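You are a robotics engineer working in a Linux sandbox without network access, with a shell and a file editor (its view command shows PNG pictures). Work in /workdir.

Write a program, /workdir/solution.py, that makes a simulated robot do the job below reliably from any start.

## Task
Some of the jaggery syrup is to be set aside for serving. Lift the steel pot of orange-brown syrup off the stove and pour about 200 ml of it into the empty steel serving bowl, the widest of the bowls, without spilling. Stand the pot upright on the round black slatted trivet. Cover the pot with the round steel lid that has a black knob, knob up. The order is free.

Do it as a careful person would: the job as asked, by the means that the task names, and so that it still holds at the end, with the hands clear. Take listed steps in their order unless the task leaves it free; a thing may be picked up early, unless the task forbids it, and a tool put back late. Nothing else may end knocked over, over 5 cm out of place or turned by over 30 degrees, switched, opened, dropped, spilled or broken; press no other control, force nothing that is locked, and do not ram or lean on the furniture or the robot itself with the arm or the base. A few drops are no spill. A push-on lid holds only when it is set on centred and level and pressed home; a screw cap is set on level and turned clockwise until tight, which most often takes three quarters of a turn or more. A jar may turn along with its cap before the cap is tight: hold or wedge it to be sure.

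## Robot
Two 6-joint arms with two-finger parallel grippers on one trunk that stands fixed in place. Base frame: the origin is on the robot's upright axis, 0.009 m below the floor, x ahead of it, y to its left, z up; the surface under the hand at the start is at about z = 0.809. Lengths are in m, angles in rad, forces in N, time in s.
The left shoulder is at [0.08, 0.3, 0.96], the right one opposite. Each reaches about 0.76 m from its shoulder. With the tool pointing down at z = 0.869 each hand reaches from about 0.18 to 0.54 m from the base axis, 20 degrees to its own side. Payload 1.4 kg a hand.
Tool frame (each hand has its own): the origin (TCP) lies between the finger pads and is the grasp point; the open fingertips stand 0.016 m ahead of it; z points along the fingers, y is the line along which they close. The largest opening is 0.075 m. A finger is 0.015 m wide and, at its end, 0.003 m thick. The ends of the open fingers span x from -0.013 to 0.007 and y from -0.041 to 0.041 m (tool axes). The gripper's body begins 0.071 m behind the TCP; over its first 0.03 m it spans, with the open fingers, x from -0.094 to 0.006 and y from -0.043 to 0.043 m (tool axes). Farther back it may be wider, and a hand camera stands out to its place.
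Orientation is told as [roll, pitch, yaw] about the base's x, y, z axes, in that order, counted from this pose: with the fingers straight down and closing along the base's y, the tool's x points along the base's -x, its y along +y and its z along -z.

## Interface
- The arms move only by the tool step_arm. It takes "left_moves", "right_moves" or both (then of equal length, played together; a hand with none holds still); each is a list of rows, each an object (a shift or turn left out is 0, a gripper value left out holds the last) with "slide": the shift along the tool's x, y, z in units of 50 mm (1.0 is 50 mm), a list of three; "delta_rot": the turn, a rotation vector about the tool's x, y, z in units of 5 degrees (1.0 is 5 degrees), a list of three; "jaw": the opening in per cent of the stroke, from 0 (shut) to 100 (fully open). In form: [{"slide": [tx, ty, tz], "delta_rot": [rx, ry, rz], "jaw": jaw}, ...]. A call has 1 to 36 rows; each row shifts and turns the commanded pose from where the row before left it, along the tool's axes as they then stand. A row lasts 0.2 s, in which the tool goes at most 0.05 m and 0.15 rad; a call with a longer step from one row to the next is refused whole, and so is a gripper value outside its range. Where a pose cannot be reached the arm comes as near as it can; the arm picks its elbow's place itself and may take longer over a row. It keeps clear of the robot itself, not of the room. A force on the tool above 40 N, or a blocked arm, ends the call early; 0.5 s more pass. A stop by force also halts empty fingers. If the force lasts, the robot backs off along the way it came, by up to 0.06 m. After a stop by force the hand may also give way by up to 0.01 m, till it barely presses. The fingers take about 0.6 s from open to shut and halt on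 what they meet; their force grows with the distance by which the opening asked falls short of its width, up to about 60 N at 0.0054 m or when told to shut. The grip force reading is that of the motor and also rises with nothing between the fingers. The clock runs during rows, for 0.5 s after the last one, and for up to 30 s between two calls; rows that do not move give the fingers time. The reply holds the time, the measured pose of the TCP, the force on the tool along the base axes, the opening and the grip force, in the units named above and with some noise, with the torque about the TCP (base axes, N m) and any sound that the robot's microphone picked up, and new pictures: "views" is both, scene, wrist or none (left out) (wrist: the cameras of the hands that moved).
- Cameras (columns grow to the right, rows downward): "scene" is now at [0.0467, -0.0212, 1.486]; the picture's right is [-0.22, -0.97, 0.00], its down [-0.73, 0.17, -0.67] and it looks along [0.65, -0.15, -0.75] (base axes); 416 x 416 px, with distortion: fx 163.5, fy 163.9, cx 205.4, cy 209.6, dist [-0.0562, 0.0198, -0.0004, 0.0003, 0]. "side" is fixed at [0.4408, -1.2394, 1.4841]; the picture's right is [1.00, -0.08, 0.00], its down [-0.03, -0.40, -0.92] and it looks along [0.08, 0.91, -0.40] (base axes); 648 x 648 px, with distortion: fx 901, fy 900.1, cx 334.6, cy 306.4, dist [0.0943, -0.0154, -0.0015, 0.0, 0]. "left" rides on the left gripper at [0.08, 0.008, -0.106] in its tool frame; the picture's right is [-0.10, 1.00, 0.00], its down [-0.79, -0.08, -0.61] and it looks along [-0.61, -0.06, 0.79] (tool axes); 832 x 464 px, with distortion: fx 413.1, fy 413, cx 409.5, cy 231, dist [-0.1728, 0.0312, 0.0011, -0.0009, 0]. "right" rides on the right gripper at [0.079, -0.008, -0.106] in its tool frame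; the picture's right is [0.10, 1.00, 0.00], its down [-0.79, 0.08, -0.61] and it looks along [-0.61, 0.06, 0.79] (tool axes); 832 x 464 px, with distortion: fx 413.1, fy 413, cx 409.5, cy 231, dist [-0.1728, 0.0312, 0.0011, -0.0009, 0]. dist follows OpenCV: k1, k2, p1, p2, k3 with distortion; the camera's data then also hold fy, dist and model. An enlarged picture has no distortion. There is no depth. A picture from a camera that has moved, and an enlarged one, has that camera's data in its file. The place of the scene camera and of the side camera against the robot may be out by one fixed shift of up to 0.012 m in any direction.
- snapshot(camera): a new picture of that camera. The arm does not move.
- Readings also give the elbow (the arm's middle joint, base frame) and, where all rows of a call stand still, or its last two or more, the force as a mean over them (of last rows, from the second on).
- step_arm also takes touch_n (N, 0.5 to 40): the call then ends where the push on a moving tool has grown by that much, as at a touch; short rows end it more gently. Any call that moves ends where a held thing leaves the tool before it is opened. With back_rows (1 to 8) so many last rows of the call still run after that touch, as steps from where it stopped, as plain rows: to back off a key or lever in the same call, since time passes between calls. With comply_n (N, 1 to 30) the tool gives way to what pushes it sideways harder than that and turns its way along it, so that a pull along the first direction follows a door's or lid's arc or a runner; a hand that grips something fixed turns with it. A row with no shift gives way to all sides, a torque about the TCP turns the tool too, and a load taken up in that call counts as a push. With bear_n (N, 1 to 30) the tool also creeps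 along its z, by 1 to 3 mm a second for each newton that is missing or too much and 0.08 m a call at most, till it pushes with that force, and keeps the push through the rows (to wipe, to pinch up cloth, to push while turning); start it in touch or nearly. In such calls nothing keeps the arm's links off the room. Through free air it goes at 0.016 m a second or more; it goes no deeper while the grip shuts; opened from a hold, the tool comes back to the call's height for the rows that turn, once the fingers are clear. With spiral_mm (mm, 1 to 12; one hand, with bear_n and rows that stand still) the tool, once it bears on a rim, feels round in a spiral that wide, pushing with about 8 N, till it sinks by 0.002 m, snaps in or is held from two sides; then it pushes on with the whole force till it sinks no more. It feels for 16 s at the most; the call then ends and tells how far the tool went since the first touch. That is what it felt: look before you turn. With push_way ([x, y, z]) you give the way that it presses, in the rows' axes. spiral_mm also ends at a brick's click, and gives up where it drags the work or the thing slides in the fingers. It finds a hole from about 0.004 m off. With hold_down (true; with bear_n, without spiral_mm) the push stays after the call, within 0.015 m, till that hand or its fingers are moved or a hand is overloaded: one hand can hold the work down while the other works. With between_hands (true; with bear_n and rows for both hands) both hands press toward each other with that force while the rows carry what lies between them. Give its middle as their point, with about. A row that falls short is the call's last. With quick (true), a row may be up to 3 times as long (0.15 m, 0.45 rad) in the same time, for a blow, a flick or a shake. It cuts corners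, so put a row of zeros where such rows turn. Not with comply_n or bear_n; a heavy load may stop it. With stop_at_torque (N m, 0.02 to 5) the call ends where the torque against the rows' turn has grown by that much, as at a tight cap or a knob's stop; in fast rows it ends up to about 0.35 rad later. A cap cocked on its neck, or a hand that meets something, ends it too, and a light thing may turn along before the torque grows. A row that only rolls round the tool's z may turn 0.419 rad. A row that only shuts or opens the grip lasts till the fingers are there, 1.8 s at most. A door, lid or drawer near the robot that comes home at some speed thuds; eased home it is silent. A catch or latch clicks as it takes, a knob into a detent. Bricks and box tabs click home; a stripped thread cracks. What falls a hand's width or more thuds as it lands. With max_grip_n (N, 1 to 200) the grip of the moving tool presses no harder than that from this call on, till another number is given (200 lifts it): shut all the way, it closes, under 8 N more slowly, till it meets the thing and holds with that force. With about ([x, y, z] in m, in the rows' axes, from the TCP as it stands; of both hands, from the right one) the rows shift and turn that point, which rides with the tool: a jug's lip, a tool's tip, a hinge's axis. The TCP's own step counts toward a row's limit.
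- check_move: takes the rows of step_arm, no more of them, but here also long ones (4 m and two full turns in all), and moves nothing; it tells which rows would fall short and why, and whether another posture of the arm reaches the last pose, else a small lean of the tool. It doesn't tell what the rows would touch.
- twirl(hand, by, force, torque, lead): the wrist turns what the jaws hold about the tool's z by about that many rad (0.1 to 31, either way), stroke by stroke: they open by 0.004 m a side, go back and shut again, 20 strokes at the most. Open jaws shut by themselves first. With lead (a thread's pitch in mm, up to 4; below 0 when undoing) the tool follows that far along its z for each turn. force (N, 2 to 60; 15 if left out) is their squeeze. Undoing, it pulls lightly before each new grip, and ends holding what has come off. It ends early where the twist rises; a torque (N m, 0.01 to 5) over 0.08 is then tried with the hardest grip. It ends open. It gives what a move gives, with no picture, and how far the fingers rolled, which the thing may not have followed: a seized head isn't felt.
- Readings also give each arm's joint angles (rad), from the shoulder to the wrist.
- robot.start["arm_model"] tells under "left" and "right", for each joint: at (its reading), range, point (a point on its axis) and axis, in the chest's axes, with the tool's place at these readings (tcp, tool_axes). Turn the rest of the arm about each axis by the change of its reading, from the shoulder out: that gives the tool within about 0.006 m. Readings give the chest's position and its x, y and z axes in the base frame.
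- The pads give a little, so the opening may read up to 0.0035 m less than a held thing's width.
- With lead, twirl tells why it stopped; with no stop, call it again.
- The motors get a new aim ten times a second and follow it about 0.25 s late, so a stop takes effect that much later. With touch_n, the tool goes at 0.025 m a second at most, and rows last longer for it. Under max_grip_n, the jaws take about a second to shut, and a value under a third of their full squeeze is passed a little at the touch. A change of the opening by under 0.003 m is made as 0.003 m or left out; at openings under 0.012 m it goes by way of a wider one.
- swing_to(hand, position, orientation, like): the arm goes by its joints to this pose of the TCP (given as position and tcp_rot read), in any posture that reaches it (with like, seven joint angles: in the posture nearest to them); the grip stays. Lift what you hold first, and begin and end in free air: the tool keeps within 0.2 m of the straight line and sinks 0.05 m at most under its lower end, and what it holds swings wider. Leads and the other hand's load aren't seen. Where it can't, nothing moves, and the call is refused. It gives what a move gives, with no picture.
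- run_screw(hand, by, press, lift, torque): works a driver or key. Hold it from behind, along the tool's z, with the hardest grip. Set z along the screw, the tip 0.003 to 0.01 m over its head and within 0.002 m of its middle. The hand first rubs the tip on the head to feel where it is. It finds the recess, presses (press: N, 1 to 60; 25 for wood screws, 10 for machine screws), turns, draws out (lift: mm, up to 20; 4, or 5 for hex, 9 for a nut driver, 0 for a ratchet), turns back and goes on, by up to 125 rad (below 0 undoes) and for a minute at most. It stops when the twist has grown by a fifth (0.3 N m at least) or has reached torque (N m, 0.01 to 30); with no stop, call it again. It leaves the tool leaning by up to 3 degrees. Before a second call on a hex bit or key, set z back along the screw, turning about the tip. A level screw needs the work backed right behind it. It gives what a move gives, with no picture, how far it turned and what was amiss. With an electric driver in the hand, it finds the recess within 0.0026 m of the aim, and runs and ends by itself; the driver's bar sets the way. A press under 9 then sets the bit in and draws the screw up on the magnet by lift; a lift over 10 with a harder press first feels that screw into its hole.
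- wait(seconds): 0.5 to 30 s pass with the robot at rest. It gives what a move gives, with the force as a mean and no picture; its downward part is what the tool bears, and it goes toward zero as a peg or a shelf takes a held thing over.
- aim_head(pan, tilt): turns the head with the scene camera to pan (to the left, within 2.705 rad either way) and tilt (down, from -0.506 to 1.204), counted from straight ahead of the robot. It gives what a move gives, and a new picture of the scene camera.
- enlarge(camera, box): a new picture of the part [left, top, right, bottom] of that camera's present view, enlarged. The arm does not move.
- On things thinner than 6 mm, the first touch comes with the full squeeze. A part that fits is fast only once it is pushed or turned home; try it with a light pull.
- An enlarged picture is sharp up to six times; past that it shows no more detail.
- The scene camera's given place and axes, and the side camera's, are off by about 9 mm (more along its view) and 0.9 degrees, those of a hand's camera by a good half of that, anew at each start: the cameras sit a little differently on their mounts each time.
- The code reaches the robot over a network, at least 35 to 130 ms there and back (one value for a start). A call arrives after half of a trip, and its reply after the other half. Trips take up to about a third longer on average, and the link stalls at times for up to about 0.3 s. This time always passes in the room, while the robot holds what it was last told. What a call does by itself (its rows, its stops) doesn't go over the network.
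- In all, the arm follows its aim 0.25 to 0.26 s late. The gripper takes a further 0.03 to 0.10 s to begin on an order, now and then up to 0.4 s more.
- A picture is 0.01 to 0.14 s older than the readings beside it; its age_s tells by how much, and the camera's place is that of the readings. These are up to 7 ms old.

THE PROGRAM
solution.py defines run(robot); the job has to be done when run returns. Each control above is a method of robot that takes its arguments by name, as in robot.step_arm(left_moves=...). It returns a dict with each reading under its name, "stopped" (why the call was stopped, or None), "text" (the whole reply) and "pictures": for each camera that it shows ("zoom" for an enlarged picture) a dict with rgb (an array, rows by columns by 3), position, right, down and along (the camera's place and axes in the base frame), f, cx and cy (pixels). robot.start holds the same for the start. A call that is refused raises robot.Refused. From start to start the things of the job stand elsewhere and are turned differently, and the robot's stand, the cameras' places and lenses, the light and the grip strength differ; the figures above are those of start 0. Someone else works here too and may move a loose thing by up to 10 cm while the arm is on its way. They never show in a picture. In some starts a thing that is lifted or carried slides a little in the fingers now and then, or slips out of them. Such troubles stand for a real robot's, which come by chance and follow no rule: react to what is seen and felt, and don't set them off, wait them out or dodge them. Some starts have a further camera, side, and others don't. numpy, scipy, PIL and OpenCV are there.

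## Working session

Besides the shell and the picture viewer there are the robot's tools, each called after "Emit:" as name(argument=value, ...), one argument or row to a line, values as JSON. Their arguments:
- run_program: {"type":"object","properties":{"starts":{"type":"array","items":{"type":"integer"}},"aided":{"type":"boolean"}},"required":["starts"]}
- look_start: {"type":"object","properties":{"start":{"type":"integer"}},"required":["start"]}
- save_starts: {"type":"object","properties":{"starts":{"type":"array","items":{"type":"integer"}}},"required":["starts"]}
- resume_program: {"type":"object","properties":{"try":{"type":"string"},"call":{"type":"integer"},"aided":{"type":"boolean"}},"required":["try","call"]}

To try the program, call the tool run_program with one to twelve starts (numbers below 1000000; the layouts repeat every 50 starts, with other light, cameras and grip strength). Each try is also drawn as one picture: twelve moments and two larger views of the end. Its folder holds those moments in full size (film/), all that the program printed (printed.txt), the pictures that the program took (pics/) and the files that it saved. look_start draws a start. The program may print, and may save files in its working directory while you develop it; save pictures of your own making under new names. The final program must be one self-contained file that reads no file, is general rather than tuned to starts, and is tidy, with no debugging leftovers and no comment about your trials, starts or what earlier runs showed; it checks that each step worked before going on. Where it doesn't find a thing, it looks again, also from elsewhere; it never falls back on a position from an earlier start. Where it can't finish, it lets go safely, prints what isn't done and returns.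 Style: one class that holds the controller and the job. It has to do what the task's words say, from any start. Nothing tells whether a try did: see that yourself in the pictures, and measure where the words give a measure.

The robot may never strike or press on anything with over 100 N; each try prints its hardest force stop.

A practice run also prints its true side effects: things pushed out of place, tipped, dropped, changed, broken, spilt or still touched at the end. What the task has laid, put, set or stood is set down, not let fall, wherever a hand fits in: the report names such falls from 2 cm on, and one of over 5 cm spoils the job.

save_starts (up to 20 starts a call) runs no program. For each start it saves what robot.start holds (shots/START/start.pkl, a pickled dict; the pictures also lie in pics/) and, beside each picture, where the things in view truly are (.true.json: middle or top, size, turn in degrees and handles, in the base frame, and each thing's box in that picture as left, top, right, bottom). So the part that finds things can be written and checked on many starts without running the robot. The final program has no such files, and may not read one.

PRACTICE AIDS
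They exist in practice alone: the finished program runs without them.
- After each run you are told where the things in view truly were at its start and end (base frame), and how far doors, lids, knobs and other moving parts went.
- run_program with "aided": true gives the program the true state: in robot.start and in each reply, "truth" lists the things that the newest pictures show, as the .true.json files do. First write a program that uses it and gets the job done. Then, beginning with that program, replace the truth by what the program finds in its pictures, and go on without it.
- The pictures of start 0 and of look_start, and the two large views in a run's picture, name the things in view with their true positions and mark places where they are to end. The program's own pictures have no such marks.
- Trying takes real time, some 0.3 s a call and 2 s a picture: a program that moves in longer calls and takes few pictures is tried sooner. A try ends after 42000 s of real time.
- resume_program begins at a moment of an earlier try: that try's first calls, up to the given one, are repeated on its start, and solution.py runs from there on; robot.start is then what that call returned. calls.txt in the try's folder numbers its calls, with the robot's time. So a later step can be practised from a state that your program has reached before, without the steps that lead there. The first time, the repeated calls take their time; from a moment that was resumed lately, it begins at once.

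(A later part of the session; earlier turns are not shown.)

```bash
cd /workdir; cat dev/p1.py
```

```text
"""Pour 200 ml of syrup into the serving bowl, stand the pot on the trivet and cover it.

Every thing of the job has a round rim of known size, so one picture gives its place and
tilt. A hand's camera guides each grasp. The head camera watches what is carried together
with its goal, and reads the amount poured from the level in the bowl. The soft joints are
led with a model of load and friction that is learnt from the readings on the way.
"""
import math
from types import SimpleNamespace

import cv2
import numpy as np
from scipy import ndimage
from scipy.spatial.transform import Rotation

UP = np.array([0.0, 0.0, 1.0])
DEG = math.pi / 180

# Things: circles as (radius, height over the rim), the rim first; the rim's height over the foot.
CIRCLES = {
    "pot": ((0.0902, 0.0), (0.0735, -0.004), (0.0685, -0.0700)),
    "bowl": ((0.0637, 0.0),),
    "trivet": ((0.0763, 0.0), (0.0705, 0.0)),
    "lid": ((0.0920, 0.0),),
}
HEIGHT = {"pot": 0.074, "bowl": 0.0545, "trivet": 0.015, "lid": 0.005}
BOWL_DEPTH, BOWL_FLOOR_RADIUS, BOWL_FLARE = 0.0538, 0.0470, 0.225
KNOB_HEIGHT = 0.016
WANTED_ML, ENOUGH_ML = 200.0, 180.0
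SYRUP_N_PER_ML = 0.012
# Weights of the pot (N), and the tilts (degrees) at which it is not yet pouring.
SAFE_TILTS = (6.0, 8.5, 13.0), (35.0, 25.0, 4.0)
# The way in which the pot pours, counted to the left from the way in which the fingers point.
POUR_ANGLE = 112 * DEG
# How far before its burner the pot's middle has to be for the flange to pass the stove's edge,
# and how far before the robot for the hand to back off past the head's post.
STOVE_DISTANCE, ROBOT_DISTANCE = 0.246, 0.34

# Grips: the point to take and the weight's centre (in the rim's axes, x along the fingers), a first
# guess of the weight (N), the gaps that tell of a good hold, and how far the thing is carried
# tipped back: so the pot's weight seats its sloping flange in the fingers.
GRIPS = {
    "pot": SimpleNamespace(point=np.array([-0.089, 0.0, -0.001]), weight_centre=-0.05 * UP,
                           weight=8.5, gaps=(0.0008, 0.0045), tipped=18 * DEG),
    "lid": SimpleNamespace(point=np.array([-0.004, 0.0, KNOB_HEIGHT + 0.002]), weight_centre=0 * UP,
                           weight=1.7, gaps=(0.016, 0.03), tipped=0.0),
}

# Looking: pan and tilt of the head, and the heights at which to seek the counter and, over it, the stove.
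HEAD_POSES = ((0.0, 0.88), (0.0, 0.88), (-0.35, 0.95), (0.35, 0.95), (0.0, 0.65))
CAMERA_AXES = ("right", "down", "along")
COUNTER_HEIGHTS = np.array([0.775, 0.80, 0.825])
STOVE_HEIGHTS = np.array([0.12, 0.145, 0.17])

# Arms: link lengths, joint stiffness (N m / rad) and a first guess of joint friction (N m).
SIDE = {"left": -1, "right": 1}
SHOULDER_OFFSET, UPPER_ARM, FOREARM, WRIST = 0.02, 0.264, 0.2523, 0.0739
ELBOW_STRAIGHT, LEAST_BEND, USABLE_SPAN = 0.2402, 0.27, 0.508
WRIST_TO_TCP = np.array([0.0437, 0.0, 0.1666])
STIFFNESS = np.array([80.0, 80.0, 80.0, 10.0, 10.0, 10.0])
FRICTION = np.array([0.35, 0.8, 0.5, 0.08, 0.045, 0.04])
LOAD_FRICTION = np.array([0.0, 0.12, 0.12, 0.03, 0.03, 0.03])
MODEL_DOUBT = np.array([0.0] + [0.25] * 6 + [0.4] * 6)
ROW_SECONDS = 0.2
FINGERS_DOWN = np.diag([-1.0, 1.0, -1.0])
HAND_CAMERA = np.array([0.08, 0.0, -0.106])
HAND_CORNER = np.array([-0.094, -0.06, -0.075])
FINGERTIPS = np.array([[0.003, -0.039, 0.013], [0.003, 0.039, 0.013]])
# The front edge of the robot's stand (x and z from the shoulder), and an easy reach for the pot.
STAND_EDGE = np.array([0.125, -0.10])
EASY_REACH = 0.69


def unit(v):
    return v / np.linalg.norm(v, axis=-1, keepdims=True)


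def turn(rotvec):
    return Rotation.from_rotvec(rotvec).as_matrix()


def turn_of(matrix):
    return Rotation.from_matrix(matrix).as_rotvec()


def turn_onto(a, b):
    """The shortest rotation that takes the direction a to b."""
    axis = np.cross(a, b)
    sine = np.linalg.norm(axis)
    return turn(axis * math.atan2(sine, a @ b) / max(sine, 1e-9))


def heading(angle):
    return np.array([math.cos(angle), math.sin(angle), 0.0])


def bearing(v):
    return math.atan2(v[1], v[0])


def apart(a, b):
    """Distance of two places, seen from above."""
    return math.hypot(a[0] - b[0], a[1] - b[1])


def lean(normal):
    return math.acos(min(1.0, normal[2]))


def project(pic, points):
    """Pixels (column, row) of points of the base frame; far outside for those out of view."""
    d = points - pic["position"]
    depth = np.maximum(d @ pic["along"], 1e-3)
    x, y = d @ pic["right"] / depth, d @ pic["down"] / depth
    if pic.get("dist") is not None:
        k1, k2, p1, p2, k3 = pic["dist"]
        r2 = np.minimum(x * x + y * y, 4.0)
        gain = 1 + r2 * (k1 + r2 * (k2 + r2 * k3))
        x, y = (x * gain + 2 * p1 * x * y + p2 * (r2 + 2 * x * x),
                y * gain + 2 * p2 * x * y + p1 * (r2 + 2 * y * y))
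    return np.stack([pic["cx"] + pic["f"] * x, pic["cy"] + pic.get("fy", pic["f"]) * y], -1)


def sample(image, pixels):
    """Values of an image at a grid of pixels, zero outside it."""
    pixels = np.clip(pixels, -9, 9999).astype(np.float32)
    return cv2.remap(image, pixels[..., 0], pixels[..., 1], cv2.INTER_LINEAR)


def blurred(pic, sigma):
    return cv2.GaussianBlur(pic["rgb"].astype(np.float32), (0, 0), sigma)


def circle(radius, normal=UP, height=0.0, count=120):
    angles = np.linspace(0, 2 * math.pi, count, endpoint=False)[:, None]
    normal = normal[..., None, :]
    u = unit(np.cross([0.0, 1.0, 0.0], normal))
    return radius * (np.cos(angles) * u + np.sin(angles) * np.cross(normal, u)) + height * normal


def normal_of(state):
    """A rim's state is its centre and the slopes of its axis, five numbers."""
    return unit(np.concatenate([state[..., 3:], np.ones_like(state[..., :1])], -1))


def outline(pic, points):
    """Pixels of closed curves, and their outward directions when seen from above."""
    pixels = project(pic, points)
    along = np.roll(pixels, -1, -2) - np.roll(pixels, 1, -2) + 1e-9
    return pixels, unit(np.stack([-along[..., 1], along[..., 0]], -1))


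def edge_field(pic, sigma):
    """Edge directions as doubled angles, with weak and strong edges counting much alike."""
    gy, gx = np.gradient(np.sqrt(blurred(pic, sigma) + 4), axis=(0, 1))
    xx, xy, yy = (gx * gx).mean(2), (gx * gy).mean(2), (gy * gy).mean(2)
    return np.dstack([xx - yy, 2 * xy]) / (xx + yy + (0.3 / sigma) ** 2)[..., None] ** 0.85


def match(pic, field, name, states):
    """How well the picture's edges run along a thing's circles, for many possible states."""
    total = 0.0
    for radius, height in CIRCLES[name]:
        spokes = circle(radius, normal_of(states), height, 40)
        pixels, out = outline(pic, states[:, None, :3] + spokes)
        edge = sample(field, pixels)
        along = edge[..., 0] * (out[..., 0] ** 2 - out[..., 1] ** 2) + edge[..., 1] * 2 * out.prod(-1)
        if height < -0.02:
            along *= (spokes[..., :2] * (pic["position"] - states[:, None, :3])[..., :2]).sum(-1) > 0
        total = total + along.mean(1)
    return total


def best_states(states, scores, spacing, count):
    scores, found = scores.copy(), []
    while len(found) < count and np.isfinite(scores.max()):
        found.append(states[scores.argmax()])
        scores[np.linalg.norm(states[:, :3] - found[-1][:3], axis=1) < spacing] = -np.inf
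    return found


def nearest_edges(image, pixels, out, reach, falling):
    """For each point of an outline, the offset of a clear edge near it, and whether there is one."""
    offsets = np.arange(-reach - 1, reach + 1.01, 0.25)
    line = pixels[:, None] + out[:, None] * offsets[:, None]
    step = sample(image, line - 0.5 * out[:, None]) - sample(image, line + 0.5 * out[:, None])
    strength = np.maximum(step.mean(2), 0) if falling else np.sqrt((step ** 2).mean(2))
    strength = ndimage.gaussian_filter1d(strength, 1.5, axis=1)
    peak = (strength >= ndimage.maximum_filter1d(strength, 7, axis=1)) & (np.abs(offsets) <= reach)
    merit = (peak & (strength > 3)) * np.sqrt(strength) / (1 + (offsets / reach) ** 2)
    inside = ((line > 1) & (line < np.array(image.shape[1::-1]) - 2)).all((1, 2))
    return offsets[merit.argmax(1)], inside & (merit.max(1) > 0)


def refine_rim(pic, image, name, start, prior, spread, reach):
    """Fits centre and tilt (five numbers) to the edges; gives them and the share of the rim seen."""
    def rim(x):
        return x[:3] + circle(CIRCLES[name][0][0], normal_of(x))

    x = start.copy()
    for window in np.geomspace(reach, 1.5, 7):
        pixels, out = outline(pic, rim(x))
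        offset, found = nearest_edges(image, pixels, out, window, name == "trivet")
        slopes = np.stack([((project(pic, rim(x + 1e-5 * e)) - pixels) * out).sum(1) / 1e-5
                           for e in np.eye(5)], 1)
        step = np.zeros(5)
        for scale in (0.6, 0.4, 0.25, 0.2):
            weight = found / (1 + ((offset - slopes @ step) / (scale * window + 0.2)) ** 2) ** 2
            step = np.linalg.solve(slopes.T * weight @ slopes + np.diag(spread ** -2),
                                   slopes.T @ (weight * offset) + (prior - x) / spread ** 2)
        x += step
    return x, float((found * np.exp(-((offset - slopes @ step) / 0.7) ** 4)).mean())


def fit_rim(pic, name, centre, normal=UP, span=0.02, depth=0.02, tilt=0.05):
    """The rim of a thing near a guess that is unsure by span across the view, by depth along it
    and by tilt in its slope. With no depth the thing is taken to keep its height."""
    ray = centre - pic["position"]
    distance = max(ray @ pic["along"], 0.05)
    step = max(0.0022, span / 12, distance / pic["f"])
    sigma = 0.8 * step * pic["f"] / distance
    radius = CIRCLES[name][0][0]
    ray = unit(ray)
    across = unit(np.cross(ray, UP))
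    axes = np.eye(5)
    axes[:3, :3] = across, np.cross(ray if depth else UP, across), ray
    steps = np.array([step, step, min(depth, step * distance / radius), *[min(tilt, step / radius)] * 2])

    def lattice(*counts):
        ranges = [np.arange(-n, n + 1) if size else [0] for n, size in zip(counts, steps)]
        return np.stack(np.meshgrid(*ranges), -1).reshape(-1, 5) * steps @ axes

    prior = np.r_[centre, normal[:2] / normal[2]]
    wide = math.ceil(span / step)
    states = prior + lattice(wide, wide, round(depth / (steps[2] + 1e-9)), 0, 0)
    coarse, fine = edge_field(pic, sigma), edge_field(pic, max(0.8, sigma / 2))
    spread = np.array([span, span, depth, tilt, tilt]) / 2 + 1e-6
    image, around, fits = blurred(pic, 0.7), lattice(1, 1, 1, 1, 1), []
    for state in best_states(states, match(pic, coarse, name, states), 2.5 * step, 4):
        for field, scale in ((coarse, 1.0), (coarse, 0.7), (coarse, 0.5), (fine, 0.5), (fine, 0.3), (fine, 0.2)):
            near = state + scale * around
            state = near[match(pic, field, name, near).argmax()]
        fits += [refine_rim(pic, image, name, state, prior, spread, reach) for reach in (2.5, 5.0)]
    states, seen = map(np.array, zip(*fits))
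    best = (seen + match(pic, fine, name, states)).argmax()
    return SimpleNamespace(centre=states[best, :3], normal=normal_of(states[best]), seen=seen[best])


def likeness(pic, name, centres):
    """From 0 to 1, how far the colours inside rims at these centres suit the thing."""
    image = blurred(pic, 0.6)
    radius = CIRCLES[name][0][0]

    def colours(*radii, height=0.0):
        points = np.vstack([circle(r, UP, height, 16) for r in radii])
        return sample(image, project(pic, centres[:, None] + points))

    inner = colours(0.3 * radius, 0.55 * radius, 0.75 * radius)
    if name == "pot":
        red, green, blue = np.moveaxis(inner, -1, 0)
        return np.clip(2 * ((red > 1.5 * blue + 8) & (red > 1.12 * green)).mean(1), 0, 1)
    light = inner.mean((1, 2))
    if name == "trivet":
        stripes = inner.mean(2).std(1) / (light + 5)
        return np.clip((130 - light) / 30, 0, 1) * np.clip(stripes / 0.25, 0, 1)
    ground = np.percentile(colours(1.3 * radius).mean(2), 40, axis=1)
    steel = np.clip((light - ground - 25) / 40, 0, 1)
    if name == "lid":
        knob = colours(0.004, height=KNOB_HEIGHT).mean((1, 2))
        return steel * np.clip((0.85 - knob / (light + 1)) / 0.25, 0, 1)
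    return steel


def candidates(pic, name, heights, count=3):
    """The likeliest places of a thing whose rim lies at about one of these heights."""
    xs = np.arange(0.2, 1.0 if name == "pot" else 0.76, 0.006)
    ys = np.arange(-0.62, 0.62, 0.006)
    field = edge_field(pic, 0.8)
    layers = [np.stack(np.meshgrid(xs, ys, z, 0.0, 0.0), -1).reshape(-1, 5) for z in heights]
    scores = np.hstack([match(pic, field, name, layer) for layer in layers])
    keep = np.argsort(scores)[-2000:]
    states = np.vstack(layers)[keep]
    scores = scores[keep] * (0.1 + likeness(pic, name, states[:, :3]))
    return [state[:3] for state in best_states(states, scores, 0.06, count)]


def syrup_in(pic, bowl):
    """Millilitres in the bowl, from the line where the dark syrup meets the bright far wall."""
    depths = np.arange(0.002, 0.048, 0.0002)
    spokes = circle(1.0, bowl.normal)
    spokes = spokes[spokes @ unit((bowl.centre - pic["position"]) * [1, 1, 0]) > 0.25]
    wall = (bowl.centre + (depths - BOWL_DEPTH)[:, None] * bowl.normal
            + spokes[:, None] * (BOWL_FLOOR_RADIUS + BOWL_FLARE * depths)[:, None])
    green = sample(blurred(pic, 0.6), project(pic, wall))[..., 1]
    above, below = green[:, 16:], green[:, :-16]
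    edge = (below < 0.62 * above) * np.maximum(green[:, 10:-6] - green[:, 6:-10], 0) / (above + 20)
    best = ndimage.gaussian_filter1d(edge.sum(0), 1.0).argmax()
    if (edge[:, best] > 0.1).sum() < 9:
        return None
    depth = depths[best + 8]
    top = BOWL_FLOOR_RADIUS + BOWL_FLARE * depth
    return 1e6 * math.pi * depth * (top ** 2 + top * BOWL_FLOOR_RADIUS + BOWL_FLOOR_RADIUS ** 2) / 3 - 2


def camera_offset(pic, pose):
    """The shift of a hand's camera (tool axes) that puts the open fingertips where they show
    against a bright wall, or None if they don't stand out."""
    position, rotation = pose
    grey = blurred(pic, 0.8).mean(2)
    rows, columns = np.indices(grey.shape)
    tips = position + FINGERTIPS @ rotation.T
    shown = []
    for tip, way in zip(project(pic, tips), project(pic, tips + 0.01 * rotation[:, 2])):
        near = np.hypot(columns - tip[0], rows - tip[1]) < 0.12 * pic["f"]
        dark, bright = np.percentile(grey[near], [1, 55])
        labels, _ = ndimage.label(near & (grey < (dark + bright) / 2))
        if dark > 0.6 * bright:
            return None
        finger = np.argwhere(labels == 1 + np.bincount(labels.ravel())[1:].argmax())[:, ::-1]
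        ahead = finger @ unit(way - tip)
        shown.append(finger[ahead > np.sort(ahead)[-3:].mean() - 0.02 * pic["f"]].mean(0))
    shift = np.zeros(3)
    for _ in range(4):
        pixels = project(pic, tips - rotation @ shift)
        slopes = np.stack([(project(pic, tips - rotation @ (shift + 1e-5 * e)) - pixels).ravel() / 1e-5
                           for e in np.eye(3)], 1)
        miss = (shown - pixels).ravel()
        shift += np.linalg.lstsq(slopes, miss, rcond=None)[0]
    return shift if np.abs(miss).max() < 5 and np.linalg.norm(shift) < 0.022 else None
```

```bash
cd /workdir; cat dev/p2.py | head -420
```

```text
def tool_axes(azimuth, dip, roll=0.0):
    """Axes of a tool that points this way, so far under the horizon, and is rolled so far."""
    return turn(azimuth * UP) @ turn([0, math.pi / 2 + dip, 0]) @ turn(roll * UP)


def rim_axes(azimuth, tipped=0.0):
    """Axes of a held thing when the fingers point this way and its far side is raised so far."""
    return turn(azimuth * UP) @ turn([0, -tipped, 0])


def wrist_of(arm, pose):
    return pose[0] - pose[1] @ WRIST_TO_TCP - arm.shoulder


def joints_for(arm, pose):
    """Joint angles for a pose of the tool, and the room left to the arm's limits (mm or degrees)."""
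    wrist, (x, _, z) = wrist_of(arm, pose), pose[1].T
    ahead = heading(bearing(wrist))
    aside = math.asin(np.clip(z @ np.cross(UP, ahead), -1, 1))
    dip = math.atan2(-z[2], z @ ahead)
    out, up = wrist @ ahead - SHOULDER_OFFSET - WRIST * math.cos(dip), wrist[2] + WRIST * math.sin(dip)
    span, slope = math.hypot(out, up), math.atan2(up, out)
    upper, fore = (math.acos(np.clip((a * a + span * span - b * b) / (2 * a * span), -1, 1))
                   for a, b in ((UPPER_ARM, FOREARM), (FOREARM, UPPER_ARM)))
    shoulder, elbow = math.pi / 2 - slope - upper, ELBOW_STRAIGHT + upper + fore
    unrolled = -ahead * math.sin(dip) - UP * math.cos(dip)
    roll = math.atan2(x @ np.cross(z, unrolled), x @ unrolled)
    joints = np.array([arm.side * bearing(wrist), shoulder, elbow, math.pi / 2 + dip - shoulder - elbow,
                       math.pi / 2 - arm.side * aside, arm.side * roll])
    sag = 4 + 12 * math.cos(aside)
    wrist_base = wrist - WRIST * (ahead * math.cos(dip) - UP * math.sin(dip))
    corner = wrist + pose[1] @ (WRIST_TO_TCP + HAND_CORNER)
    off_stand = min((point[::2] - STAND_EDGE).max() - radius
                    for point, radius in ((wrist_base, 0.035), (wrist, 0.035), (corner, 0.0)))
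    room = min(np.minimum(joints - arm.low, arm.high - joints).min() / DEG - 5,
               (joints[3] - arm.low[3]) / DEG - sag, 72 - abs(aside) / DEG, 1000 * (USABLE_SPAN - span),
               500 * min(wrist @ ahead - 0.14, off_stand, apart(wrist, (0, -2 * arm.shoulder[1])) - 0.12))
    return joints, room


def chain(arm, joints):
    """The tool's pose at these joint angles, a point on each joint's axis, and the axes."""
    ahead = heading(arm.side * joints[0])
    left = np.cross(UP, ahead)
    upper, fore, hand, unrolled = (ahead * math.sin(a) + UP * math.cos(a) for a in (
        joints[1], joints[1:3].sum() - ELBOW_STRAIGHT, joints[1:4].sum(), joints[1:4].sum() + math.pi / 2))
    points = arm.shoulder + np.cumsum([0 * UP, SHOULDER_OFFSET * ahead, UPPER_ARM * upper,
                                       FOREARM * fore, WRIST * hand, 0 * UP], 0)
    z = hand * math.sin(joints[4]) + arm.side * left * math.cos(joints[4])
    x = turn(arm.side * joints[5] * z) @ unrolled
    rotation = np.column_stack([x, np.cross(z, x), z])
    axes = np.array([arm.side * UP, left, left, left, arm.side * unrolled, arm.side * z])
    return (points[-1] + rotation @ WRIST_TO_TCP, rotation), points, axes


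def way_between(arm, start, end, speed):
    """Poses for rows that start and stop softly; the wrist goes round the shoulder, not through it."""
    a, b = wrist_of(arm, start), wrist_of(arm, end)
    sweep = bearing(b) - bearing(a)
    back = turn(-sweep * UP)
    twist = turn_of(start[1].T @ back @ end[1])
    length = np.linalg.norm(end[0] - start[0]) + 0.3 * np.linalg.norm(twist)
    count = max(3, math.ceil(max(length, 0.6 * math.sqrt(length)) / speed / ROW_SECONDS))
    poses = []
    for share in (1 - np.cos(np.linspace(0, math.pi, count + 1)[1:])) / 2:
        swept = turn(share * sweep * UP)
        rotation = swept @ start[1] @ turn(share * twist)
        poses.append((arm.shoulder + swept @ (a + share * (back @ b - a)) + rotation @ WRIST_TO_TCP, rotation))
    return poses


def rows_between(start, end):
    """Rows of step_arm that lead from one pose to another."""
    shift, twist = end[0] - start[0], turn_of(start[1].T @ end[1])
    count = 1 + int(max(np.linalg.norm(shift) / 0.048, np.linalg.norm(twist) / 0.145))
    return [{"slide": (shift @ start[1] @ turn(twist * k / count) / count / 0.05).tolist(),
             "delta_rot": (twist / count / (5 * DEG)).tolist()} for k in range(count)]


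def torque_terms(arm, joints):
    """What weight, friction and steady offsets (the arm's model) each add to the joints' torques."""
    (position, rotation), points, axes = chain(arm, joints)
    lever = (np.cross(position + rotation @ arm.load_centre - points, UP) * axes).sum(1)
    friction = FRICTION + LOAD_FRICTION * np.abs(arm.model[0] * lever)
    return np.column_stack([lever, np.diag(friction * arm.sliding), np.diag(FRICTION)]), friction


def pot_grasp(centre, azimuth):
    """The tool lies along the sloping flange, with its camera to the left."""
    return centre + turn(azimuth * UP) @ GRIPS["pot"].point, tool_axes(azimuth, 10 * DEG, math.pi / 2)


def lid_grasp(centre, azimuth, dip):
    return centre + turn(azimuth * UP) @ GRIPS["lid"].point, tool_axes(azimuth, dip)


def pouring_pose(bowl, azimuth, tilt):
    """Centre and axes of the pot's rim when it is tipped to the left with its lip over the bowl."""
    axes = turn(azimuth * UP) @ turn(tilt * heading(POUR_ANGLE + math.pi / 2))
    height = HEIGHT["pot"] * math.cos(tilt) - 0.02 * math.sin(tilt) + 0.028
    lip = bowl + height * UP - 0.012 * heading(azimuth + POUR_ANGLE)
    return lip - CIRCLES["pot"][0][0] * axes @ heading(POUR_ANGLE), axes


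def ready_pose(bowl, azimuth):
    """The pot as it is carried, beside the bowl and a little higher than when it pours."""
    return pouring_pose(bowl, azimuth, 25 * DEG)[0] + 0.015 * UP, rim_axes(azimuth, GRIPS["pot"].tipped)


def standing_pose(centre, azimuth, tipped):
    """The pot tipped back, or below zero forward, on the edge of its foot."""
    edge = np.array([-math.copysign(CIRCLES["pot"][-1][0], tipped), 0.0, -HEIGHT["pot"]])
    axes = rim_axes(azimuth, tipped)
    return centre + (rim_axes(azimuth) - axes) @ edge, axes


class SyrupServer:
    """The controller of both arms and the job."""

    def __init__(self, robot):
        self.robot = robot
        self.readings = robot.start
        self.arms = [self.describe_arm(hand) for hand in SIDE]
        self.head_view = None
        self.head_tilt_error = np.eye(3)
        self.things = {}
        self.counter_height = self.burner = self.lid_place = None
        self.grip = None
        self.poured = 0.0
        self.pour_tilt = 0.0
        self.stove_distance = STOVE_DISTANCE

    # Arms

    def describe_arm(self, hand):
        model = self.readings["arm_model"][hand]
        low, high = np.delete(model["range"], 2, 0).T
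        shoulder = np.r_[model["point"][0][:2], model["point"][1][2]] + self.readings["chest position"]
        arm = SimpleNamespace(hand=hand, side=SIDE[hand], low=low, high=high, shoulder=shoulder,
                              model=np.r_[0.0, [0.85] * 6, [0.0] * 6], doubt=np.diag(MODEL_DOUBT ** 2),
                              sliding=np.zeros(6), load_centre=np.zeros(3), camera_shift=None)
        arm.aim = self.pose(arm)
        return arm

    def pose(self, arm):
        rotation = Rotation.from_euler("xyz", self.readings[arm.hand + "_tcp_rot"]).as_matrix()
        return np.array(self.readings[arm.hand + "_position"]), rotation @ FINGERS_DOWN

    def aim_for(self, arm, joints):
        """The pose to command so that the soft joints come to these angles; the elbow stays bent."""
        joints = joints + torque_terms(arm, joints)[0] @ arm.model / STIFFNESS
        joints[1:4] += max(ELBOW_STRAIGHT + LEAST_BEND - joints[2], 0) * np.array([-0.5, 1, -0.5])
        return chain(arm, np.clip(joints, arm.low + 0.02, arm.high - 0.02))[0]

    def play(self, arm, rows):
        for first in range(0, len(rows), 36):
            self.readings = self.robot.step_arm(**{arm.hand + "_moves": rows[first:first + 36]})
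            lost = self.grip and self.gap(arm) < GRIPS[self.grip.name].gaps[0]
            if lost:
                self.forget_load()
            if self.readings["stopped"]:
                arm.aim = self.pose(arm)
            if lost or self.readings["stopped"]:
                raise RuntimeError("the load left the fingers" if lost else self.readings["stopped"])

    def gap(self, arm):
        return self.readings[arm.hand + "_finger_gap"]

    def set_jaw(self, arm, opening):
        self.play(arm, [{"jaw": opening}] * 2)

    def move(self, arm, pose, speed=0.12, weight=None, free=True):
        """Leads the tool to a pose, while the weight that it bears may change. Only a move that
        ends in free air teaches the model."""
        start = self.pose(arm)
        way = way_between(arm, start, pose, speed)
        weights = np.linspace(arm.model[0], arm.model[0] if weight is None else weight, len(way) + 1)
        joints, rows = joints_for(arm, start)[0], []
        for step, arm.model[0] in zip(way, weights[1:]):
            before, joints = joints, joints_for(arm, step)[0]
            arm.sliding = np.clip(arm.sliding + (joints - before) / 0.0015, -1, 1)
            last, arm.aim = arm.aim, self.aim_for(arm, joints)
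            rows += rows_between(last, arm.aim)
        self.play(arm, rows)
        if free and "out of reach" not in self.readings["text"]:
            self.learn(arm)

    def learn(self, arm):
        """A Kalman step on the arm's model, from how far the joints rest off their command."""
        joints = joints_for(arm, self.pose(arm))[0]
        terms, friction = torque_terms(arm, joints)
        torques = STIFFNESS * (joints_for(arm, arm.aim)[0] - joints)
        arm.doubt += np.diag(np.r_[0.04 * arm.model[0], [0.02] * 6, [0.2] * 6] ** 2)
        noise = np.diag((friction * (1.15 - np.abs(arm.sliding))) ** 2)
        gain = arm.doubt @ terms.T @ np.linalg.inv(terms @ arm.doubt @ terms.T + noise)
        arm.model += gain @ (torques - terms @ arm.model)
        arm.doubt -= gain @ terms @ arm.doubt

    def settle(self, arm, pose, speed=0.12, within=0.003):
        for _ in range(3):
            self.move(arm, pose, speed)
            if np.linalg.norm(self.pose(arm)[0] - pose[0]) < within:
                return

    def park(self, arm):
        """Lifts the empty hand and takes it to its own side, out of the head's view."""
        position, rotation = self.pose(arm)
        if position[2] < 0.98:
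            steeper = turn_onto(rotation[:, 2], unit(np.minimum(rotation[:, 2], [1, 1, -0.6])))
            self.move(arm, (np.r_[position[:2], 1.0], steeper @ rotation), 0.15, free=False)
        arm.aim = arm.shoulder + [0.02, -0.32 * arm.side, 0.09], tool_axes(-1.5 * arm.side, 1.2)
        self.readings = self.robot.swing_to(
            hand=arm.hand, position=arm.aim[0].tolist(), like=np.insert(joints_for(arm, arm.aim)[0], 2, 0).tolist(),
            orientation=Rotation.from_matrix(arm.aim[1] @ FINGERS_DOWN).as_euler("xyz").tolist())

    # Eyes

    def levelled(self, pic):
        axes = np.column_stack([self.head_view[key] for key in CAMERA_AXES])
        return {**pic, **{key: axes @ self.head_tilt_error @ axes.T @ pic[key] for key in CAMERA_AXES}}

    def close_up(self, centre, half=0.16):
        view = self.levelled(self.head_view)
        size = np.array(view["rgb"].shape[1::-1])
        width = min(round(2 * half * view["f"] / np.linalg.norm(centre - view["position"])), size.min())
        corner = np.clip(np.round(project(view, centre) - width / 2), 0, size - width)
        box = [int(v) for v in (*corner, *(corner + width))]
        return self.levelled(self.robot.enlarge(camera="scene", box=box)["pictures"]["zoom"])

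    def find(self, name, *feet):
        """Looks about for a thing whose foot is at about one of these heights."""
        heights = np.array(feet) + HEIGHT[name]
        for pan, tilt in HEAD_POSES:
            self.readings = self.robot.aim_head(pan=pan, tilt=tilt)
            self.head_view = self.readings["pictures"]["scene"]
            for centre in candidates(self.levelled(self.head_view), name, heights):
                pic = self.close_up(centre)
                rim = fit_rim(pic, name, centre, span=0.015, depth=0.06)
                if (rim.seen > 0.6 and np.abs(rim.centre[2] - heights).min() < 0.025
                        and likeness(pic, name, rim.centre[None])[0] > 0.3):
                    self.things[name] = rim
                    return rim
        raise RuntimeError(f"the {name} is not to be seen")

    def survey(self):
        """Finds the things, and from their level rims the head camera's own tilt."""
        self.park(self.arms[1])
        for name in ("bowl", "lid", "trivet"):
            self.find(name, *COUNTER_HEIGHTS)
        self.find("pot", *(self.things["bowl"].centre[2] - HEIGHT["bowl"] + STOVE_HEIGHTS))
        level = turn_onto(unit(sum(self.things[name].normal for name in ("bowl", "lid", "pot"))), UP)
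        axes = np.column_stack([self.head_view[key] for key in CAMERA_AXES])
        self.head_tilt_error = axes.T @ level @ axes @ self.head_tilt_error
        eye = self.head_view["position"]
        for rim in self.things.values():
            rim.centre, rim.normal = eye + level @ (rim.centre - eye), UP
        self.counter_height = np.mean([self.things[name].centre[2] - HEIGHT[name] for name in ("bowl", "lid")])
        self.burner = self.things["pot"].centre - HEIGHT["pot"] * UP
        self.lid_place = self.things["lid"].centre

    def still_there(self, name, pic=None, least=0.3):
        """Whether a thing that the arm may partly hide lies where it was last seen."""
        known = self.things[name]
        rim = fit_rim(pic or self.close_up(known.centre), name, known.centre, known.normal, 0.008, 0, 0)
        if rim.seen < least or apart(rim.centre, known.centre) > 0.012:
            return False
        known.centre = rim.centre
        return True

    def seen_elsewhere(self, name):
        """Whether a thing that the hand may hide altogether shows at a new place."""
        centre = self.things[name].centre
        pic = self.close_up(centre, 0.2)
        if self.still_there(name, pic, 0.2):
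            return False
        rim = fit_rim(pic, name, centre, span=0.11, depth=0, tilt=0)
        return rim.seen > 0.35 and apart(rim.centre, centre) > 0.012

    def hand_view(self, arm):
        pic = self.robot.snapshot(camera=arm.hand)["pictures"][arm.hand]
        if arm.camera_shift is None:
            return pic
        return {**pic, "position": pic["position"] + self.pose(arm)[1] @ arm.camera_shift}

    def raise_hand(self, arm, azimuth):
        """Brings the open hand high over the counter; the first time, it checks its camera there."""
        self.set_jaw(arm, 100)
        for dip in (25, 15, 5):
            self.move(arm, (arm.shoulder + 0.19 * UP + 0.48 * heading(azimuth), tool_axes(azimuth, dip * DEG)), 0.2)
            if arm.camera_shift is None:
                arm.camera_shift = camera_offset(self.hand_view(arm), self.pose(arm))
            if arm.camera_shift is not None:
                return

    def sight(self, arm, name, guess):
        """Where a level rim lies for this arm, and the turn from true directions to its readings."""
        position = self.pose(arm)[0]
        rim = fit_rim(self.hand_view(arm), name, guess, span=0.045, depth=0.03, tilt=0.1)
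        if rim.seen < 0.42 or lean(rim.normal) > 10 * DEG:
            raise RuntimeError(f"the {name} is not where it was")
        skew = turn_onto(UP, rim.normal)
        return position + (rim.centre - position) @ skew, skew

    # Holding

    def grasp(self, arm, name, azimuth):
        """Shuts the fingers on a thing and notes how it lies in the hand."""
        self.set_jaw(arm, 0)
        spec, centre = GRIPS[name], self.things[name].centre
        position, rotation = self.pose(arm)
        if not spec.gaps[0] < self.gap(arm) < spec.gaps[1]:
            self.withdraw(arm)
            raise RuntimeError(f"the fingers missed the {name}")
        axes = turn_onto(UP, self.things[name].normal) @ turn(azimuth * UP)
        self.grip = SimpleNamespace(name=name, tool=axes.T @ rotation, first_tool=axes.T @ rotation,
                                    shift=centre + axes @ spec.point - position, home=(centre, azimuth))
        if not self.still_there(name):
            self.grip.shift = np.zeros(3)
            self.track()
        arm.load_centre = (spec.weight_centre - spec.point) @ self.grip.tool
        arm.doubt[0, 0] = (0.3 * spec.weight) ** 2

    def held_pose(self):
        """Centre and axes of the held thing's rim, as the head camera would see them."""
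        position, rotation = self.pose(self.arm)
        axes = rotation @ self.grip.tool.T
        return position + self.grip.shift - axes @ GRIPS[self.grip.name].point, axes

    def tool_for(self, centre, axes):
        return centre + axes @ GRIPS[self.grip.name].point - self.grip.shift, axes @ self.grip.tool

    def room_for(self, centre, axes):
        """The room left to the arm's limits and to the bowl when the held thing has this pose."""
        position, rotation = self.tool_for(centre, axes)
        corner = position + rotation @ HAND_CORNER - self.things["bowl"].centre
        off_bowl = max(np.linalg.norm(corner[:2]) - 0.075, corner[2])
        return min(joints_for(self.arm, (position, rotation))[1], 500 * off_bowl)

    def best_azimuth(self, poses_at, liked):
        """The way to point the held thing, nearest to the liked one, that leaves the arm room."""
        def merit(azimuth):
            return min(15, *(self.room_for(*pose) for pose in poses_at(azimuth))) - 5 * abs(azimuth - liked)
        return max(liked + np.arange(-36, 37, 2) * DEG, key=merit)

    def carried(self, centre, azimuth):
        """The held thing's pose on its way: tipped back, as far as the arm has room for that."""
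        poses = [(centre, rim_axes(azimuth, tipped)) for tipped in np.linspace(GRIPS[self.grip.name].tipped, 0, 10)]
        return max(poses, key=lambda pose: min(self.room_for(*pose), 0))

    def track(self, pic=None):
        """Corrects the grip's data by a look at the held thing; tells whether it was seen."""
        centre, axes = self.held_pose()
        point = GRIPS[self.grip.name].point
        pic = pic or self.close_up(centre)
        for span, droop in ((0.012, 0.0), (0.045, 0.0), (0.025, 0.2), (0.025, 0.4), (0.025, -0.2)):
            guess = axes @ turn([0, droop, 0])
            rim = fit_rim(pic, self.grip.name, centre + (axes - guess) @ point, guess[:, 2], span, 0.025, 0.1)
            if rim.seen > 0.5:
                break
        else:
            return False
        position, rotation = self.pose(self.arm)
        axes = turn_onto(axes[:, 2], rim.normal) @ axes
        self.grip.tool = axes.T @ rotation
        self.grip.shift = rim.centre + axes @ point - position
        return True

    def droop(self):
        """How far the held thing has tipped forward against the hand since it was grasped."""
        return math.asin(self.grip.tool[2, 2]) - math.asin(self.grip.first_tool[2, 2])

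    def hold_is_poor(self):
        return self.gap(self.arm) > GRIPS[self.grip.name].gaps[1] or self.droop() > 11 * DEG

    def bring(self, centre, axes, within, speed=0.1):
        """Carries the held thing to a pose, till the head camera sees it there. A pot that has
        slid in the fingers is left as it hangs."""
        for _ in range(4):
            if self.room_for(centre, axes) < -20:
                raise RuntimeError(f"the place for the {self.grip.name} is out of reach")
            self.settle(self.arm, self.tool_for(centre, axes), speed, within)
            if not self.track():
                raise RuntimeError(f"the {self.grip.name} is not to be seen in the hand")
            seen_centre, seen_axes = self.held_pose()
            there = (apart(seen_centre, centre) < within and abs(seen_centre[2] - centre[2]) < 2 * within
                     and np.linalg.norm(seen_axes[:, 2] - axes[:, 2]) < 2.5 * DEG)
            if there or (self.grip.name == "pot" and self.hold_is_poor()):
                return
        if np.linalg.norm(seen_centre - centre) > within + 0.015:
            raise RuntimeError(f"the {self.grip.name} does not come to its place")

    def take_weight(self):
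        centre, axes = self.held_pose()
        self.move(self.arm, self.tool_for(centre + 0.006 * UP, axes), 0.03, GRIPS[self.grip.name].weight, free=False)

    def carry_over(self, place, azimuth):
        """Carries the held thing higher than the stove and all that lies on the counter."""
        centre, axes = self.held_pose()
        height = self.burner[2] + HEIGHT[self.grip.name] + 0.06
        if centre[2] < height - 0.02:
            self.move(self.arm, self.tool_for(*self.carried(np.r_[centre[:2], height], bearing(axes[:, 0]))))
        self.settle(self.arm, self.tool_for(*self.carried(np.r_[place[:2], height], azimuth)), 0.14, 0.015)
        self.track()

    def set_down(self, centre, axes):
        """Lowers the held thing till its support bears it, and lets go."""
        self.move(self.arm, self.tool_for(centre + 0.002 * UP, axes), 0.04, free=False)
        self.move(self.arm, self.tool_for(centre - 0.004 * UP, axes), 0.02, 0.0, free=False)
        self.forget_load()
        self.withdraw(self.arm)

    def put_back(self):
        """Sets what is held where it was taken."""
        home, azimuth = self.grip.home
        self.carry_over(home, azimuth)
        centre, axes = standing_pose(home, azimuth, -self.droop() if self.grip.name == "pot" else 0.0)
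        self.settle(self.arm, self.tool_for(centre + 0.02 * UP, axes))
```

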